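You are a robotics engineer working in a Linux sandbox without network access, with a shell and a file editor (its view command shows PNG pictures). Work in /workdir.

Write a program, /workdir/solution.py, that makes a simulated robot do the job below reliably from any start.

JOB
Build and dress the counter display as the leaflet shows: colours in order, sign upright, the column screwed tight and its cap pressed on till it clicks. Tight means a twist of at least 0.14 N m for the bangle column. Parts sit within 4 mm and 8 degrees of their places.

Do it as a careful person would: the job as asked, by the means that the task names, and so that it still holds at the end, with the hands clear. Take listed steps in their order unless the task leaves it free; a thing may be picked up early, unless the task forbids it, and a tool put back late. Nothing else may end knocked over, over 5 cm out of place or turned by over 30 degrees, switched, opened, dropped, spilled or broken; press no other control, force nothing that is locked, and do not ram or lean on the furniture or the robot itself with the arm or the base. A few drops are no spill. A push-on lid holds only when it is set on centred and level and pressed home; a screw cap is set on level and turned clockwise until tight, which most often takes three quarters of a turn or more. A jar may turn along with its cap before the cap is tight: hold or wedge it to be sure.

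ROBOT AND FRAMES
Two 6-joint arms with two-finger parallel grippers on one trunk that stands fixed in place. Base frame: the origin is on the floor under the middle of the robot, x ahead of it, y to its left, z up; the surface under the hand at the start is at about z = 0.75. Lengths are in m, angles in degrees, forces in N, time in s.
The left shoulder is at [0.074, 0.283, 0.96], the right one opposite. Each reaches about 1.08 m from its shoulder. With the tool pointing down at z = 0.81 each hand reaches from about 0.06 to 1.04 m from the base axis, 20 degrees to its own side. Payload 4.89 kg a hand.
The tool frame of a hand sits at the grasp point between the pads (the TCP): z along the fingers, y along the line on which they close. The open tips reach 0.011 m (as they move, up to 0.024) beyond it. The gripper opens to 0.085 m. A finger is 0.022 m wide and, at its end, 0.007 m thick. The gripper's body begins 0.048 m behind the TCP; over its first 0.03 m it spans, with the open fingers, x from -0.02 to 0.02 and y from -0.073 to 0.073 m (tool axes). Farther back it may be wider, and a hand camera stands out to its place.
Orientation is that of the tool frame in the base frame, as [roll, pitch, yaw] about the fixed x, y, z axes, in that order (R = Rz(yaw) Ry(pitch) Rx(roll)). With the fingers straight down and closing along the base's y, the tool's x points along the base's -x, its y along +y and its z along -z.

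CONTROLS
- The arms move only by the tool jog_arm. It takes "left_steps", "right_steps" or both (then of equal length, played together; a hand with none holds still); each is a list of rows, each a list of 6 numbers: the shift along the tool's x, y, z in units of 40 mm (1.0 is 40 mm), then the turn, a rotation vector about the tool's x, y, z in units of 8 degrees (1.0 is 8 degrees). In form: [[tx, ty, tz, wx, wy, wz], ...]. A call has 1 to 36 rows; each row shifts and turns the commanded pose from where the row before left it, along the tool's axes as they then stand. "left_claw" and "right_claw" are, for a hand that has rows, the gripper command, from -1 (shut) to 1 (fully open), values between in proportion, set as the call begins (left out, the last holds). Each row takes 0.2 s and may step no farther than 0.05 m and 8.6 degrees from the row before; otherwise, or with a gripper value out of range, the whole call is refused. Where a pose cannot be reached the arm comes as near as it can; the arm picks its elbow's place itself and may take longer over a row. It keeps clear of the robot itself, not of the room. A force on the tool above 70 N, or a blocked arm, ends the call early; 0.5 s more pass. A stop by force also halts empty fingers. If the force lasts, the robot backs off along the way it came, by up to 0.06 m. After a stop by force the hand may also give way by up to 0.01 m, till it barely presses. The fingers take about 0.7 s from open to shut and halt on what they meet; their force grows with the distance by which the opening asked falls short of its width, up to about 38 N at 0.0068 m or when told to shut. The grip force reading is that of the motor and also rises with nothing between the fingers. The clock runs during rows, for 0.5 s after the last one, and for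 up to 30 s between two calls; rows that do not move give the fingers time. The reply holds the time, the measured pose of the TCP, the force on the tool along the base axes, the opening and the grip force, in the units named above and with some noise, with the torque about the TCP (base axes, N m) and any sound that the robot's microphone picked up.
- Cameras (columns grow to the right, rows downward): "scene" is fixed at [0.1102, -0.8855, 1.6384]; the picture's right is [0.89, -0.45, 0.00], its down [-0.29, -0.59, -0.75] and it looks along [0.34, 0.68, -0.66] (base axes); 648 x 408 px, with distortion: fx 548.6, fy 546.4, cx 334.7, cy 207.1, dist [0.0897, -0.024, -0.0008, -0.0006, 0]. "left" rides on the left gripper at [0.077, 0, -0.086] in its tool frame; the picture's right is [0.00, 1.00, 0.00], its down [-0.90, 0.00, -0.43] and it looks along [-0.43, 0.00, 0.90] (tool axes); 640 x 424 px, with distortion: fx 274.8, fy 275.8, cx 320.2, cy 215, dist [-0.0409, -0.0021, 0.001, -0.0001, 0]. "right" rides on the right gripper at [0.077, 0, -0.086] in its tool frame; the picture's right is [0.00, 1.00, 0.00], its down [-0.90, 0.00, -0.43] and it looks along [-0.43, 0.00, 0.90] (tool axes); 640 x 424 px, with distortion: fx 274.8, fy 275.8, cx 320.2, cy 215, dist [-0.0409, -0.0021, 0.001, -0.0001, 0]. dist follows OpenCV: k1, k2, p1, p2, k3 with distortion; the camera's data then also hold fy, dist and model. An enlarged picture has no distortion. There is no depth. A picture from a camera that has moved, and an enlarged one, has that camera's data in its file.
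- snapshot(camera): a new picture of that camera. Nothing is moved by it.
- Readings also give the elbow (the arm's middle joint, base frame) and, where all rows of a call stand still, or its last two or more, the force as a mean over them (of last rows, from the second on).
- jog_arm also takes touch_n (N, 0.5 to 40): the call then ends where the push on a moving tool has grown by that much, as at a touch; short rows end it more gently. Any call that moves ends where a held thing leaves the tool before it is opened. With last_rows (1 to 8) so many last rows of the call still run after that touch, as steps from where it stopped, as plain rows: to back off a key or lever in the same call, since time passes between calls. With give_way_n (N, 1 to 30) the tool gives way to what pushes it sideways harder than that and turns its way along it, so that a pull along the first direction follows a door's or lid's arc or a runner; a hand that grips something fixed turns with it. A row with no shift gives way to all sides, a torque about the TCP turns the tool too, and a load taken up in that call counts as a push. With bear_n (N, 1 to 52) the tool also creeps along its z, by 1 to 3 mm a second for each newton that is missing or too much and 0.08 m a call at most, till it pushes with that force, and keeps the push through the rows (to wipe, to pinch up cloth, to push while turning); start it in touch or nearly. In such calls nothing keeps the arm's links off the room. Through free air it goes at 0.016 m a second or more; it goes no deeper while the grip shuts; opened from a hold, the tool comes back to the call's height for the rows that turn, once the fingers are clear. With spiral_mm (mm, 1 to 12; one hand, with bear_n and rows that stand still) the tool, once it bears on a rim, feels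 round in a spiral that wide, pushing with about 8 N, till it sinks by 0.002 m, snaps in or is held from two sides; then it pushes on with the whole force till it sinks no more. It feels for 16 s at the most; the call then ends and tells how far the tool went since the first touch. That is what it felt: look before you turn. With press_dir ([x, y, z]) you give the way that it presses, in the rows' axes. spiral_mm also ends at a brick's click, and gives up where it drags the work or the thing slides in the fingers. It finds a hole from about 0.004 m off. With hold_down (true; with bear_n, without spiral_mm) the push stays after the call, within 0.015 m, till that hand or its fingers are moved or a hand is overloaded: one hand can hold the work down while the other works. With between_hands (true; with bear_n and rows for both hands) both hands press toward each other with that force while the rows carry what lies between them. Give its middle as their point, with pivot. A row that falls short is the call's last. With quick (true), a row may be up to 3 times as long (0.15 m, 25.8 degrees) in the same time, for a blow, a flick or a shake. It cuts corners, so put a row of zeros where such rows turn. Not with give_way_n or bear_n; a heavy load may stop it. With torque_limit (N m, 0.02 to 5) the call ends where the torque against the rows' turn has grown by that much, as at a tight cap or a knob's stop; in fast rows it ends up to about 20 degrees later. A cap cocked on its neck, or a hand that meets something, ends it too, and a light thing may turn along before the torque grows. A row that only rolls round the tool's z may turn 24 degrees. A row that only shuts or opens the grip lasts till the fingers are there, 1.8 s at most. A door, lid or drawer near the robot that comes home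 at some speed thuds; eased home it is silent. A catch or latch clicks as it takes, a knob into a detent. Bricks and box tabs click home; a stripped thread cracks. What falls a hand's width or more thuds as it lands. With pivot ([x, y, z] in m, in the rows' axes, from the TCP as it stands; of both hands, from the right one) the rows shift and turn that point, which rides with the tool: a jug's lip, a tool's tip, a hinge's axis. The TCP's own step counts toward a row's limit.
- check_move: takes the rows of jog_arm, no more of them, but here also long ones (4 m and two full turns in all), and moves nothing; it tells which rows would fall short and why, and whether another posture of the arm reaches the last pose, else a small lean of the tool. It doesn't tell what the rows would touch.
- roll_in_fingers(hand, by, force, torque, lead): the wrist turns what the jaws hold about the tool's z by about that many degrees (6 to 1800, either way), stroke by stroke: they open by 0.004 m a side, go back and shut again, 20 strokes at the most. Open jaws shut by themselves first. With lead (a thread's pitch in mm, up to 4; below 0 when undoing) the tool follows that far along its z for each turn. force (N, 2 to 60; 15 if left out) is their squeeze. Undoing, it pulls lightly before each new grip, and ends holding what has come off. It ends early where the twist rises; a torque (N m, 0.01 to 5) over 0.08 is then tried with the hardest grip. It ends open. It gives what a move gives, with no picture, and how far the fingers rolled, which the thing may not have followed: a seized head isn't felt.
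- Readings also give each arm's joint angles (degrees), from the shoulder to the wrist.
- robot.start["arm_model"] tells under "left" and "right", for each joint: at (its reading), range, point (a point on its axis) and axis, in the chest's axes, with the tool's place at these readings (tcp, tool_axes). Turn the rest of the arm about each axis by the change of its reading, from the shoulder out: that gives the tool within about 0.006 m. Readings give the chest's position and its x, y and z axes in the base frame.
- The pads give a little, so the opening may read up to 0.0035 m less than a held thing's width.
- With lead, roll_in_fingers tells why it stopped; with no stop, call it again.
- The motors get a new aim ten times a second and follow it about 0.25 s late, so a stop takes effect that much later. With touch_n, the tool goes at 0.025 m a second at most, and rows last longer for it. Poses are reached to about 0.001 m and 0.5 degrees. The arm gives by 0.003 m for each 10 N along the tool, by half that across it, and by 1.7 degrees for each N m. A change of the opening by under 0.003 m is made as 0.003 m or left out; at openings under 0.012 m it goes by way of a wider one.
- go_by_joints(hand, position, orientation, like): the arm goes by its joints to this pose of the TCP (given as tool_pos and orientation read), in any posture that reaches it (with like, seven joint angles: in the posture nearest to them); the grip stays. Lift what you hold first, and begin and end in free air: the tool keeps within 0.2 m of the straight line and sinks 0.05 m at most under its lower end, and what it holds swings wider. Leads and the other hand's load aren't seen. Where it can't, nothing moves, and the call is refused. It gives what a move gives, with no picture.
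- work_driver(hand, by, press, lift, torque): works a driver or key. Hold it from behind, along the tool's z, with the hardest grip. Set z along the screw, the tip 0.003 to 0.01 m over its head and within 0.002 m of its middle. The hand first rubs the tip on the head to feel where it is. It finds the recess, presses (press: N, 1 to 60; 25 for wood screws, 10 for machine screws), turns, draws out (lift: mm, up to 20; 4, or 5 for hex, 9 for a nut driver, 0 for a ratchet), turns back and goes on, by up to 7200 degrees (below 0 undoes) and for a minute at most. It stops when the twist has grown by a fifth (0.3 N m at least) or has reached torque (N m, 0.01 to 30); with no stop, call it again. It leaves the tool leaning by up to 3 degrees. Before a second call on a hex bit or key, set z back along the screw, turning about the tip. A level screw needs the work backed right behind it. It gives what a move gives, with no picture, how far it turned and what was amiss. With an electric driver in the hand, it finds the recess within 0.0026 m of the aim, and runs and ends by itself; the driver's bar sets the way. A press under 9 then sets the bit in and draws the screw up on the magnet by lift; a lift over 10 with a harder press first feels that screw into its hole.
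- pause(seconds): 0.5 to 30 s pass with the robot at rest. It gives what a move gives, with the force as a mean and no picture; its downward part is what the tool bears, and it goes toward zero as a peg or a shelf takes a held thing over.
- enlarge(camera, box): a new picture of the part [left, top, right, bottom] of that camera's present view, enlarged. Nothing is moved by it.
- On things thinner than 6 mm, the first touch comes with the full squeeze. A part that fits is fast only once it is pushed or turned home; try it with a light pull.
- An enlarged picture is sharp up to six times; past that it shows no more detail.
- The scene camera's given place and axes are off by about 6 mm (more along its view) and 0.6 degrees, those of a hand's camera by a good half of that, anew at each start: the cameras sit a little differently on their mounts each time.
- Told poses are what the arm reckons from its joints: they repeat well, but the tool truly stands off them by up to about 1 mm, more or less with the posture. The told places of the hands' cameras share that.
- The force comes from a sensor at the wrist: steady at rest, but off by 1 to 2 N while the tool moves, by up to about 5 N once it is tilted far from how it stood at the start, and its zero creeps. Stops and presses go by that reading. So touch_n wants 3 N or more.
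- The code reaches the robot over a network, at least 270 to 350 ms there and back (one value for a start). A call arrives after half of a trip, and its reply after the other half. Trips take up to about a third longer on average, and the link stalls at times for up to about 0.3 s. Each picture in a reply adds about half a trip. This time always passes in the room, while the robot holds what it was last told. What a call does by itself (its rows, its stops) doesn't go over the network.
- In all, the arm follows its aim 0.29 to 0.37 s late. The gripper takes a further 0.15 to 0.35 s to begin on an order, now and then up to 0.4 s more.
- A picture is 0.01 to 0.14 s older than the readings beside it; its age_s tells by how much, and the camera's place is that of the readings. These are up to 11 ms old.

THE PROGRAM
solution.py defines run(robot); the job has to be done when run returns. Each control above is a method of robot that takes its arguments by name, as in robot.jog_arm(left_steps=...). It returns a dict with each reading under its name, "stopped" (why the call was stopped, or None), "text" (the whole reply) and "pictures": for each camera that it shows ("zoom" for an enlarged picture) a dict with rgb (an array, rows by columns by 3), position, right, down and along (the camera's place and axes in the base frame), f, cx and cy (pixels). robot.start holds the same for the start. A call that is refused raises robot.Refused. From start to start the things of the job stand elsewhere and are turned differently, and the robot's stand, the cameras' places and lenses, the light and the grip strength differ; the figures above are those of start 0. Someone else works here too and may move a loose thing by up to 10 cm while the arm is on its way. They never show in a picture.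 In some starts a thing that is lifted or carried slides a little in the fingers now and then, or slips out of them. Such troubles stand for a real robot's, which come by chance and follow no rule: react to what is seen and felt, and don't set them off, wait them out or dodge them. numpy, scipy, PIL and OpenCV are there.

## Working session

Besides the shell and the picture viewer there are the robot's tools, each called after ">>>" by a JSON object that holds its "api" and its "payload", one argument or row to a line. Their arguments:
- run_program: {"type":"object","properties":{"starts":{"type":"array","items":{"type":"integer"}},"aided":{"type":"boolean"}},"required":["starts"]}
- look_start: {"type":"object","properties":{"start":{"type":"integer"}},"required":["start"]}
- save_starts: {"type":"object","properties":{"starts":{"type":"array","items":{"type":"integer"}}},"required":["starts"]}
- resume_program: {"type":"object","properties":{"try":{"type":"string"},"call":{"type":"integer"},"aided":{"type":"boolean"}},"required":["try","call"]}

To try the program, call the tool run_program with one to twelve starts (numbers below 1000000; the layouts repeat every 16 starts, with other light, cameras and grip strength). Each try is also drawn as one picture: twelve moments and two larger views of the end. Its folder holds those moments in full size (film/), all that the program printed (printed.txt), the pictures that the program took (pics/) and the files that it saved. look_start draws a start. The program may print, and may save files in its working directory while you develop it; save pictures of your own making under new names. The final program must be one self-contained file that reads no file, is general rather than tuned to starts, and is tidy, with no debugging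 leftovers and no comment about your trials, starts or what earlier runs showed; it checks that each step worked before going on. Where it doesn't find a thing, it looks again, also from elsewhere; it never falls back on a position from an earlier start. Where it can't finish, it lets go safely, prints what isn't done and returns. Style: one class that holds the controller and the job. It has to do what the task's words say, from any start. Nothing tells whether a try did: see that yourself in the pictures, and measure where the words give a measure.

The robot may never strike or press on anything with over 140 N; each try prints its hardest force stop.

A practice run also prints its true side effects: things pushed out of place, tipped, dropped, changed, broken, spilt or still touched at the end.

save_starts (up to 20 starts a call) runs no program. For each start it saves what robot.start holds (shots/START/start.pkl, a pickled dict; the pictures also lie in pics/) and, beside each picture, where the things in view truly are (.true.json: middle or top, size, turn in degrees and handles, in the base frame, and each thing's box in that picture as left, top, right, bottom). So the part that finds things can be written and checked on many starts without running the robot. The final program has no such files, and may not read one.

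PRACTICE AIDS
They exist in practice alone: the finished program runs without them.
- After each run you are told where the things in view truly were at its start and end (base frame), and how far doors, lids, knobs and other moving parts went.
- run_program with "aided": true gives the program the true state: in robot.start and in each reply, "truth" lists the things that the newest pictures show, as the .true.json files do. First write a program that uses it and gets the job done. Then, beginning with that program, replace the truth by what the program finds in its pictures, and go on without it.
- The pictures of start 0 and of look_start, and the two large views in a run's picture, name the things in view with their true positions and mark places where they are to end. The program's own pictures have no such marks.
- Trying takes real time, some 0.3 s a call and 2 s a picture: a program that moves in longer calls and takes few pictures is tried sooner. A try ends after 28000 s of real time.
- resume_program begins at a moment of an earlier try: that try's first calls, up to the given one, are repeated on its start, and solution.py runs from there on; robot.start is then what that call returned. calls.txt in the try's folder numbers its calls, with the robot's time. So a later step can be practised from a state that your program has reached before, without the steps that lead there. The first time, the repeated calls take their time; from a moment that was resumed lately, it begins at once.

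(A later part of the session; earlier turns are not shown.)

```bash
cd /workdir; ls; wc -l src/*
```

```text
base.py
build.py
cal.pkl
cal0.py
cl.sh
core.py
dev_job.py
dev_probe.py
dev_survey.py
ed.py
ev.sh
hooks.py
meas.py
mkcache.py
mkstate.py
mont.py
off.py
pics
pv.py
runs
shots
show.py
solution.py
src
st.py
start0
states.pkl
t_b.py
t_cal.py
t_cal2.py
t_cap.py
t_col.py
t_fitshape.py
t_h.py
t_id.py
t_leaf.py
t_ortho.py
t_plan.py
t_print.py
t_r.py
t_r2.py
t_re.py
t_s.py
t_seed.py
t_shape.py
t_shape2.py
t_shape3.py
t_v.py
t_wb.py
t_x.py
tr.sh
v
   419 src/00_head.py
    23 src/10_class.py
   185 src/20_move.py
   263 src/30_see.py
   190 src/40_find.py
    86 src/50_survey.py
   150 src/60_plan.py
   411 src/70_handle.py
    90 src/80_job.py
  1817 total
```

```bash
cd /workdir; cat src/00_head.py src/10_class.py
```

```text
"""Builds and dresses the counter display that the leaflet shows.

The hand cameras are calibrated on the holes of the display's base. Every part is then found by
fitting its outline to the edges in several pictures, gripped where the hand has room, measured
again in the fingers, set in its place by feel and looked at once more.
"""
import functools
import itertools
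from types import SimpleNamespace as Record

import cv2
import numpy as np
from scipy import ndimage
from scipy.optimize import least_squares
from scipy.spatial.transform import Rotation

MM = 0.001
UP = np.array([0.0, 0.0, 1.0])
SIDE = {"left": 1, "right": -1}

# How far the hand keeps from a part before and after a grip, and from everything while it travels.
STAND_OFF = 0.045
CLEAR = 0.016

# How far the arm gives for each newton.
ARM_GIVE = 0.00042

# The maps that are drawn from a picture are kept as whole numbers of this step.
GRAIN = np.float32(0.0002)

# The hand camera's nominal mount in the tool frame; the axes are right, down and along.
CAMERA_AT = np.array([0.077, 0.0, -0.086])
CAMERA_AXES = np.array([[0.0, -0.9022, -0.4313], [1.0, 0.0, 0.0], [0.0, -0.4313, 0.9022]])

# Places on the display, from the middle of the top face of its base.
POST_HOLES = np.array([[-40, y, 0] for y in (125, 81, 37, -7, -51)]) * MM
HOLDER_HOLES = np.array([[45, 115, 0], [45, -41, 0]]) * MM
HOLES = np.vstack([POST_HOLES, HOLDER_HOLES])
STUD = np.array([5, -107, 0]) * MM
BASE_TOP = 0.782
TABLE_TOP = 0.75

# Places on the work board, from the same point.
RACK_HOLES = np.array([[x, y, -6] for x, ys in ((15, (201, 260, 320)), (70, (201, 244, 287, 330))) for y in ys]) * MM
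SIGN_STAND = np.array([-150, 0, -20]) * MM
BENCH = np.array([[-250, 300], [-520, 520]]) * MM
WALLS = np.array([540, 635]) * MM

# What the leaflet shows: bangles from the bottom up, posts and rings from left to right.
BANGLES = ("teal", "yellow", "pink", "black")
POSTS = ("short post", "medium post", "tall post", "medium post", "short post")
RINGS = ("red", "orange", "green", "blue", "purple")
HUES = {"red": -2, "orange": 25, "gold": 41, "yellow": 46, "green": 134, "teal": 175, "blue": 223,
        "purple": 268, "pink": -15, "wine": -12}
LIKE_WOOD = ("orange", "gold", "yellow")

# The mat's red, green and blue, where the top of the base has a brightness of one.
MAT_COLOUR = np.array([0.337, 0.344, 0.358])

# The kinds and colours to look for, those that are hardest to mistake first.
STOCK = [(("bangle",), colour) for colour in BANGLES] + [(("ring",), colour) for colour in RINGS] + [
    (("cap",), "gold"), (("sign",), "wine"), (("holder",), "gold"), (("column",), "white"), (POSTS, "white")]

# The shifts with which a part is set down again when it has landed on the rim of its hole.
HOPS = np.array([(0, 0, 0)] + [(radius * np.cos(way), radius * np.sin(way), 0) for radius, first in ((0.9, 0), (1.6, 30))
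                               for way in np.radians(first + np.array([0, 120, 240, 60, 180, 300]))]) * MM

# The twist, in N m, to which the column is screwed; it has to reach 0.14.
TIGHT = 0.22

# How well a fitted part has to agree with the pictures.
POSSIBLE, LIKELY, SURE = 0.28, 0.42, 0.6


def family(kind):
    """The kinds of part that may be taken for this one."""
    return POSTS if kind in POSTS else (kind,)


def other_hand(hand):
    return "left" if hand == "right" else "right"


def nearer_hand(point):
    return "left" if point[1] > 0 else "right"


def unit(vector):
    vector = np.asarray(vector, float)
    return vector / (np.linalg.norm(vector, axis=-1, keepdims=True) + 1e-12)


def turn(vector):
    """The rotation matrix of a rotation vector."""
    return cv2.Rodrigues(np.asarray(vector, float))[0]


def turn_vector(matrix):
    return Rotation.from_matrix(matrix).as_rotvec()


def about_z(degrees):
    return turn([0.0, 0.0, np.radians(degrees)])


def swing(start, end):
    """The shortest rotation vector that takes one direction to another."""
    normal = np.cross(start, end)
    if np.linalg.norm(normal) < 1e-9:
        normal = np.cross(start, [0.6, 0.8, 0.0]) * 1e-9
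    return unit(normal * 1e3) * np.arctan2(np.linalg.norm(normal), np.dot(start, end))


def angle(a, b):
    return np.degrees(np.arccos(np.clip(unit(a) @ unit(b), -1, 1)))


def facing(yaw, pitch=0.0):
    """Tool axes for fingers that point down; the camera looks towards yaw, a pitch lowers its view."""
    return about_z(yaw) @ turn([0.0, np.radians(pitch), 0.0]) @ np.diag([-1.0, 1.0, -1.0])


def posed(at, axes):
    return Record(at=np.array(at, float), axes=axes)


def shifted(pose, vector):
    return posed(pose.at + vector, pose.axes)


def outward(frame, points):
    """Points given in a frame, as they lie outside it."""
    return frame.at + points @ frame.axes.T


def inward(frame, points):
    """Points given outside a frame, as they lie in it."""
    return (points - frame.at) @ frame.axes


def compose(frame, pose):
    return posed(outward(frame, pose.at), frame.axes @ pose.axes)


def inverse(pose):
    return posed(inward(pose, np.zeros(3)), pose.axes.T)


def apart(one, other):
    """The distance and the angle between two poses."""
    return np.linalg.norm(one.at - other.at), np.degrees(np.linalg.norm(turn_vector(one.axes.T @ other.axes)))


def glide(start, end, step, degrees=8.0, long_way=False):
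    """Evenly spaced poses on a straight way; the roll about the tool's z may go the long way round."""
    lean = swing(start.axes[:, 2], end.axes[:, 2])
    rest = (turn(lean) @ start.axes).T @ end.axes
    roll = np.degrees(np.arctan2(rest[1, 0], rest[0, 0]))
    roll -= long_way * np.copysign(360, roll)
    rows = max(np.linalg.norm(end.at - start.at) / step, np.hypot(np.degrees(np.linalg.norm(lean)), roll) / degrees)
    shares = np.linspace(0, 1, int(rows) + 2)[1:]
    return [posed(start.at + t * (end.at - start.at), turn(t * lean) @ start.axes @ about_z(t * roll)) for t in shares]


def tip_reach(opening):
    """How far the finger tips stand beyond the TCP."""
    return np.sqrt(0.0575**2 - (opening / 2 - 0.0057) ** 2) - 0.033


def make_shape(edges, distance, skin, **facts):
    """A shape from its edges, each a point, a direction and the normals of the two faces that meet there."""
    edges = np.array(edges).transpose(1, 0, 2).copy()
    faces = np.concatenate([edges[2:], (edges[2:] * edges[0]).sum(2, keepdims=True)], 2)
    core = np.random.default_rng(0).uniform(skin.min(0), skin.max(0), (1500, 3))
    return Record(edges=edges, faces=faces, distance=distance, skin=skin, size=np.ptp(skin, axis=0), extent=np.abs(skin).max(0),
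                  core=core[distance(core) < -0.001][:120], **facts)


def lathe(profile, bore=0.0, chamfer=0.0):
    """A turned shape about its middle from (height, radius) pairs in mm, with a chamfered bore right through."""
    z, r = np.array(profile, float).T * MM
    z, bore, chamfer = z - z[-1] / 2, bore * MM, chamfer * MM
    wall = [(z[-1] - chamfer, bore), (z[0] + chamfer, bore)] if bore else []
    loop = np.array([(z[0], bore + chamfer), *zip(z, r), (z[-1], bore + chamfer), *wall])
    steps = np.roll(loop, -1, 0) - loop
    normals = unit(np.c_[-steps[:, 1], steps[:, 0]])
    sides = 64

    def radial(a):
        return np.array([np.cos(a), np.sin(a), 0.0])

    def normal(k, a):
        return normals[k, 0] * UP + normals[k, 1] * radial(a)

    edges = []
    for k, (corner, step) in enumerate(zip(loop, steps)):
        if corner[1] > 0:
            count = int(np.clip(2 * np.pi * corner[1] / 0.002, 12, 72))
            edges += [(corner[0] * UP + corner[1] * radial(a), radial(a + np.pi / 2), normal(k - 1, a), normal(k, a))
                      for a in np.arange(count) * 2 * np.pi / count]
        if abs(step[0]) > 0 and corner[1] > 0:
            count = max(1, round(np.linalg.norm(step) / 0.002))
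            for a, t in itertools.product(np.arange(sides) * 2 * np.pi / sides, (np.arange(count) + 0.5) / count):
                at = corner + t * step
                edges.append((at[0] * UP + at[1] * radial(a), unit(step[0] * UP + step[1] * radial(a)),
                              normal(k, a - np.pi / sides), normal(k, a + np.pi / sides)))
    heights = z + np.arange(len(z)) * 1e-9

    def distance(points):
        out = np.hypot(points[..., 0], points[..., 1])
        across = out - np.interp(points[..., 2], heights, r)
        if bore:
            across = np.maximum(across, bore - out + np.maximum(np.abs(points[..., 2]) - z[-1] + chamfer, 0))
        along = np.abs(points[..., 2]) - z[-1]
        return np.hypot(np.maximum(across, 0), np.maximum(along, 0)) + np.minimum(np.maximum(across, along), 0)

    skin = np.array([h * UP + out * radial(a) for h, out in zip(z, r) for a in np.arange(16) * np.pi / 8])
    return make_shape(edges, distance, skin, turned=True, creased=False)


def blocks(*extents, creased=False):
    """A shape made of boxes, each given as (x0, x1, y0, y1, z0, z1) in mm."""
    bounds = np.array(extents, float).reshape(-1, 3, 2) * MM
    middles, halves = bounds.mean(2), (bounds[..., 1] - bounds[..., 0]) / 2

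    def distance(points):
        out = np.abs(points[..., None, :] - middles) - halves
        return (np.linalg.norm(np.maximum(out, 0), axis=-1) + np.minimum(out.max(-1), 0)).min(-1)

    edges, axes = [], np.eye(3)
    for middle, half in zip(middles, halves):
        for k, a, b in itertools.product(range(3), (-1, 1), (-1, 1)):
            one, two = a * axes[k - 1], b * axes[k - 2]
            count = int(np.clip(half[k] / 0.001, 1, 40))
            for t in (np.arange(count) + 0.5) / count * 2 - 1:
                at = middle + half * (one + two + t * axes[k])
                if distance(at + 0.0004 * np.array([one - two, two - one])).min() > 0:
                    edges.append((at, axes[k], one, two))
    return make_shape(edges, distance, np.array(edges)[::3, 0], turned=False, creased=creased, bounds=bounds)


def post(length):
    neck = length - 26
    return lathe([(0, 2.5), (2, 4), (12, 4), (12, 11.5), (neck - 1, 11.5), (neck, 10.5), (neck, 8),
                  (neck + 10, 8), (neck + 16, 7.1), (neck + 22, 6), (length, 3.2)])


SHAPES = {
    "holder": blocks((-4, 4, -4, 4, -48, -36), (-7, 7, -7, 7, -36, 24), (-7, -2, -7, 7, 24, 48), (2, 7, -7, 7, 24, 48),
                     creased=True),
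    "sign": blocks((-1.3, 1.3, -99.7, 99.7, -32.3, 32.3)),
    "column": lathe([(0, 22.5), (56, 22.5), (59.5, 20.2), (59.5, 7.7), (66.5, 7.7), (68, 6.5)]),
    "bangle": lathe([(0, 27.1), (1.9, 28.5), (12.1, 28.5), (14, 27.1)], bore=24, chamfer=1.15),
    "cap": lathe([(0, 26.8), (10.5, 26.8), (14, 20), (17, 10), (18, 0.5)]),
    "cap's bore": lathe([(0, 8.6), (0.2, 8.6)]),
    "short post": post(52),
    "medium post": post(66),
    "tall post": post(80),
    "ring": lathe([(0, 11.1), (1.7, 13), (8.3, 13), (10, 11.1)], bore=9, chamfer=1.05),
    "base": blocks((-75, 75, -150, 150, -20, 0), (1, 9, -111, -103, 0, 12)),
    "board": blocks((-200, 120, -370, 370, -32, -20), (-5, 90, 183, 350, -20, -6),
                    (-159.5, -153.5, -70, 70, -20, -10), (-146.5, -140.5, -70, 70, -20, -10)),
    "leaflet": blocks((-1, 1, -215, 215, -160, 160)),
    "hand": blocks((-11, 11, -46, -32, -22, 19), (-11, 11, 32, 46, -22, 19), (-20, 20, -65, 65, -100, -22),
                   (-57, 102, -38, 38, -240, -84)),
}


def leaflet_steps():
    """The leaflet's steps: each part's kind and colour, and the place of its middle on the base."""
    lengths = [SHAPES[kind].size[2] for kind in POSTS]
    steps = [("holder", "gold", hole + UP * 0.036) for hole in HOLDER_HOLES]
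    steps += [("sign", "wine", HOLDER_HOLES.mean(0) + UP * 0.0945), ("column", "white", STUD + UP * 0.034)]
    steps += [("bangle", colour, STUD + UP * (0.007 + 0.014 * k)) for k, colour in enumerate(BANGLES)]
    steps += [("cap", "gold", STUD + UP * 0.069)]
    steps += [(POSTS[k], "white", POST_HOLES[k] + UP * (lengths[k] / 2 - 0.012)) for k in (0, 4, 1, 3, 2)]
    steps += [("ring", colour, POST_HOLES[k] + UP * (lengths[k] - 0.033)) for k, colour in enumerate(RINGS)]
    return [Record(kind=kind, colour=colour, place=posed(at, np.eye(3)), part=None, tries=0, balked=False,
                   to_fasten=kind in ("column", "cap")) for kind, colour, at in steps]


def bears(lower, upper):
    """Whether the part of one step carries that of another."""
    in_line = np.array_equal(lower.place.at[:2], upper.place.at[:2])
    return (lower.kind, upper.kind) == ("holder", "sign") or lower.kind in POSTS and upper.kind == "ring" and in_line


def attitudes(tilts, step=0, spins=(0,), span=360):
    """Axes for each tilt from upright, towards all sides in steps of so many degrees."""
    return [about_z(yaw) @ turn([0.0, np.radians(tilt), 0.0]) @ about_z(spin)
            for tilt in tilts for yaw in (range(0, span, step) if tilt % 180 else [0]) for spin in spins]


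# How each kind of thing may rest: a rough choice for a sweep of the bench, and a fine one.
RESTS = {
    "holder": (attitudes([0], 0, (0, 45, 90, 135)) + attitudes([90], 15, span=180),
               attitudes([0], 0, range(0, 180, 15)) + attitudes([80, 90, 100], 10, (0, 90))),
    "sign": (attitudes([0], 0, range(0, 180, 6)) + attitudes([90], 6, span=180, spins=(180,)),
             attitudes([0], 0, range(0, 180, 3)) + attitudes([90], 3, span=180) + attitudes([22, 45, 62, 77], 4)),
    "column": (attitudes([0]) + attitudes([90], 20, span=180), attitudes([0, 75, 90, 105, 180], 12)),
    "bangle": (attitudes([0]) + attitudes([20], 90), attitudes([0, 12, 24], 30) + attitudes([90], 15, span=180)),
    "cap": (attitudes([0]) + attitudes([20], 90), attitudes([0, 12, 24, 90, 180], 30)),
    "ring": (attitudes([0]) + attitudes([42], 90) + attitudes([90], 45, span=180), attitudes([0, 22, 45, 68, 90], 30)),
    "leaflet": [about_z(yaw) @ turn([0.0, np.radians(30), 0.0]) for yaw in np.arange(-15, 16, 1.5)],
    **{kind: (attitudes([0, 90] if kind == "medium post" else [0], 22), attitudes([0, 57, 75, 90, 110], 15))
       for kind in POSTS},
}


def handling(width, band, cover, lean, entry, drops, bite=2):
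    """How a kind of part is handled, from sizes in mm.

    The pads close to the width on a band of its axis and should cover so much of it. To be set in its place,
    the part is lowered by the entry, with the hand no more than the lean (in degrees) off its axis; past the
    bite it has surely gone in. It may be let go at any of the drops above its seat.
    """
    return Record(width=width * MM, band=np.array(band) * MM, cover=cover * MM, lean=lean, entry=entry * MM,
                  drops=np.array(drops) * MM, bite=bite * MM)


HANDLING = {
    "holder": handling(14, (-36, 48), 28, 60, 12, [0]),
    "sign": handling(3, (-32, 32), 28, 0, 22, [0], bite=16),
    "column": handling(45, (-34, 22), 18, 0, 12, [0]),
    "bangle": handling(57, (-5, 5), 6, 0, 68, [3, 10]),
    "cap": handling(53.6, (-9, 1.5), 6, 0, 9, [0]),
    "short post": handling(23, (-14, -1), 10, 60, 12, [0, 5]),
    "medium post": handling(23, (-21, 6), 18, 60, 12, [0, 5]),
    "tall post": handling(23, (-28, 13), 24, 60, 12, [0, 5]),
    "ring": handling(26, (-3.5, 3.5), 4, 45, 26, [1, 10]),
}


def hand_boxes(opening):
    """The gripper as boxes in the tool frame: middles, axes and half sizes."""
    gap, tip = opening / 2, tip_reach(opening)
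    knuckle = np.array([gap + 0.0075, tip - 0.0445])
    heel = knuckle + [0.018, -0.0065]
    crank_angle = 0.58 - np.arcsin((gap - 0.0057) / 0.0575)
    crank = np.array([0.0306, -0.0835]) + 0.0317 * np.array([np.cos(crank_angle), np.sin(crank_angle)])
    links = [((gap + 0.0035, tip - 0.034), (gap + 0.0035, tip - 0.0035), 0.0035, 0.011),
             ((gap + 0.01, tip - 0.04), (gap + 0.01, tip - 0.01), 0.0035, 0.008),
             (knuckle, heel, 0.006, 0.0135), (heel, crank, 0.006, 0.012),
             ((0.0132, -0.0775), knuckle, 0.0055, 0.0195), ((0.0306, -0.0835), crank, 0.006, 0.01)]
    boxes = []
    for (start, end, thick, wide), side in itertools.product(links, (1, -1)):
        start, end = (np.array([0.0, side * y, z]) for y, z in (start, end))
        along = unit(end - start)
        boxes.append(((start + end) / 2, np.c_[[1, 0, 0], np.cross(along, [1, 0, 0]), along],
                      (wide, thick, np.linalg.norm(end - start) / 2 + thick)))
    for middle, half in (((0, 0, -0.076), (0.017, 0.028, 0.028)), ((0, 0, -0.085), (0.017, 0.042, 0.018)),
                         ((0, 0, -0.17), (0.038, 0.038, 0.07)), ((-0.044, 0, -0.103), (0.013, 0.018, 0.02)),
                         ((0.082, 0, -0.102), (0.02, 0.017, 0.018))):
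        boxes.append((middle, np.eye(3), half))
    return tuple(np.array(item, float) for item in zip(*boxes))


@functools.cache
def hand_skin(millimetres):
    """Points all over the gripper at an opening, in the tool frame."""
    middles, axes, halves = hand_boxes(millimetres * MM)
    skin = []
    for middle, turned, half in zip(middles, axes, halves):
        spacing = 0.007 if middle[2] > -0.05 else 0.012
        grid = np.stack(np.meshgrid(*(np.linspace(-h, h, int(2 * h / spacing) + 2) for h in half)), -1).reshape(-1, 3)
        skin.append(middle + grid[np.isclose(np.abs(grid), half).any(1)] @ turned.T)
    skin = np.vstack(skin)
    inside = (np.abs(np.einsum("pbi,bij->pbj", skin[:, None] - middles, axes)) < halves - 0.0005).all(2).any(1)
    return skin[~inside]


@functools.cache
def grips(kind):
    """The ways to hold a part, the firmest first, each as the part's pose in the tool frame."""
    shape, how = SHAPES[kind], HANDLING[kind]
    tip, band, fingers = tip_reach(how.width), np.linspace(*how.band, 60), hand_skin(round(how.width / MM) + 3)
    heights = np.linspace(*how.band, 8 if np.ptp(how.band) < 0.03 else 14)
    spots = np.array([(0, 3), (0, 7), (0, 10), (3.5, 3), (-3.5, 3), (7, 3), (-7, 3)]) * MM
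    found = []
    for lean, (across, back), height in itertools.product(range(-135, 136, 15), spots, heights):
        axes = turn([0.0, np.radians(180 + lean), 0.0])
        middle = np.array([across, 0, tip - back]) - height * axes[:, 2]
        x, _, z = (middle + band[:, None] * axes[:, 2]).T
        hold = np.clip(np.min([0.011 - np.abs(x), tip - z, z - tip + 0.0375], 0) / 0.006, 0, 1)
        cover = hold.mean() * np.ptp(band) / how.cover
        if cover < 0.2 or (lean == 0 and (across or back > 0.004)):
            continue
        cost = 2.5 * max(0, 1 - cover) + abs(lean) / 60 + abs(hold @ band / hold.sum()) / 0.08 + abs(across) / 0.03
        for spin in (0, 90) if kind == "holder" else (90,) if kind == "sign" else (0,):
            grip = Record(at=middle, axes=axes @ about_z(spin), width=how.width, lean=abs(lean), cost=cost)
            if shape.distance(inward(grip, fingers)).min() > 0.001:
                found.append(grip)
    if kind == "sign":
        found += [Record(**{**vars(grip), "at": grip.at + [slide, 0, 0], "cost": grip.cost + abs(slide) / 0.04})
                  for grip in found if not grip.lean for slide in (0.03, -0.03, 0.045, -0.045)]
    return sorted(found, key=lambda grip: grip.cost)


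def edge_grips():
    """The ways to hold the sign by its long edges, with the finger tips half way down them."""
    width, axes = SHAPES["sign"].size[2], np.roll(np.eye(3), 1, 1)
    return [Record(at=np.array([along * MM, 0, tip_reach(width) + 0.0003]), axes=about_z(spin) @ axes, width=width,
                   cost=abs(along) / 20) for along in (0, 15, -15, 30, -30, 50, -50) for spin in (0, 180)]


def crowding(room):
    """The cost of having little room."""
    return 2.5 * max(0, 1 - room / 0.009) ** 2


@functools.cache
def likenesses(kind):
    """The turns of a part that leave it the same."""
    spins = [about_z(spin) for spin in range(0, 360, 15 if SHAPES[kind].turned else 180)]
    return spins + [spin @ turn([0.0, np.pi, 0.0]) for spin in spins if kind in ("ring", "bangle")]


def backed(tool, distance):
    return shifted(tool, -distance * tool.axes[:, 2])
class DisplayBuilder:
    """The controller and the job."""

    def __init__(self, robot):
        self.robot = robot
        self.readings = dict(robot.start)
        self.arms = {hand: {key: np.array(value) for key, value in robot.start["arm_model"][hand].items()} for hand in SIDE}
        self.chest = posed(robot.start["chest position"], np.array(robot.start["chest axes"]).T)
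        self.mount = {hand: np.zeros(6) for hand in SIDE}
        self.offset = {hand: np.zeros(3) for hand in SIDE}
        self.frames = {hand: Record(size=np.array(picture["rgb"].shape[1::-1]), focus=picture["f"],
                                    middle=np.array([picture["cx"], picture["cy"]]))
                       for hand, picture in robot.start["pictures"].items()}
        self.white = {}
        self.aim = {hand: self.pose(hand) for hand in SIDE}
        self.active = None
        self.base = self.board = self.leaflet = None
        self.parts = []
        self.held = None
        self.steps = leaflet_steps()
        self.shunned = []
        self.clicked = self.disturbed = False
```

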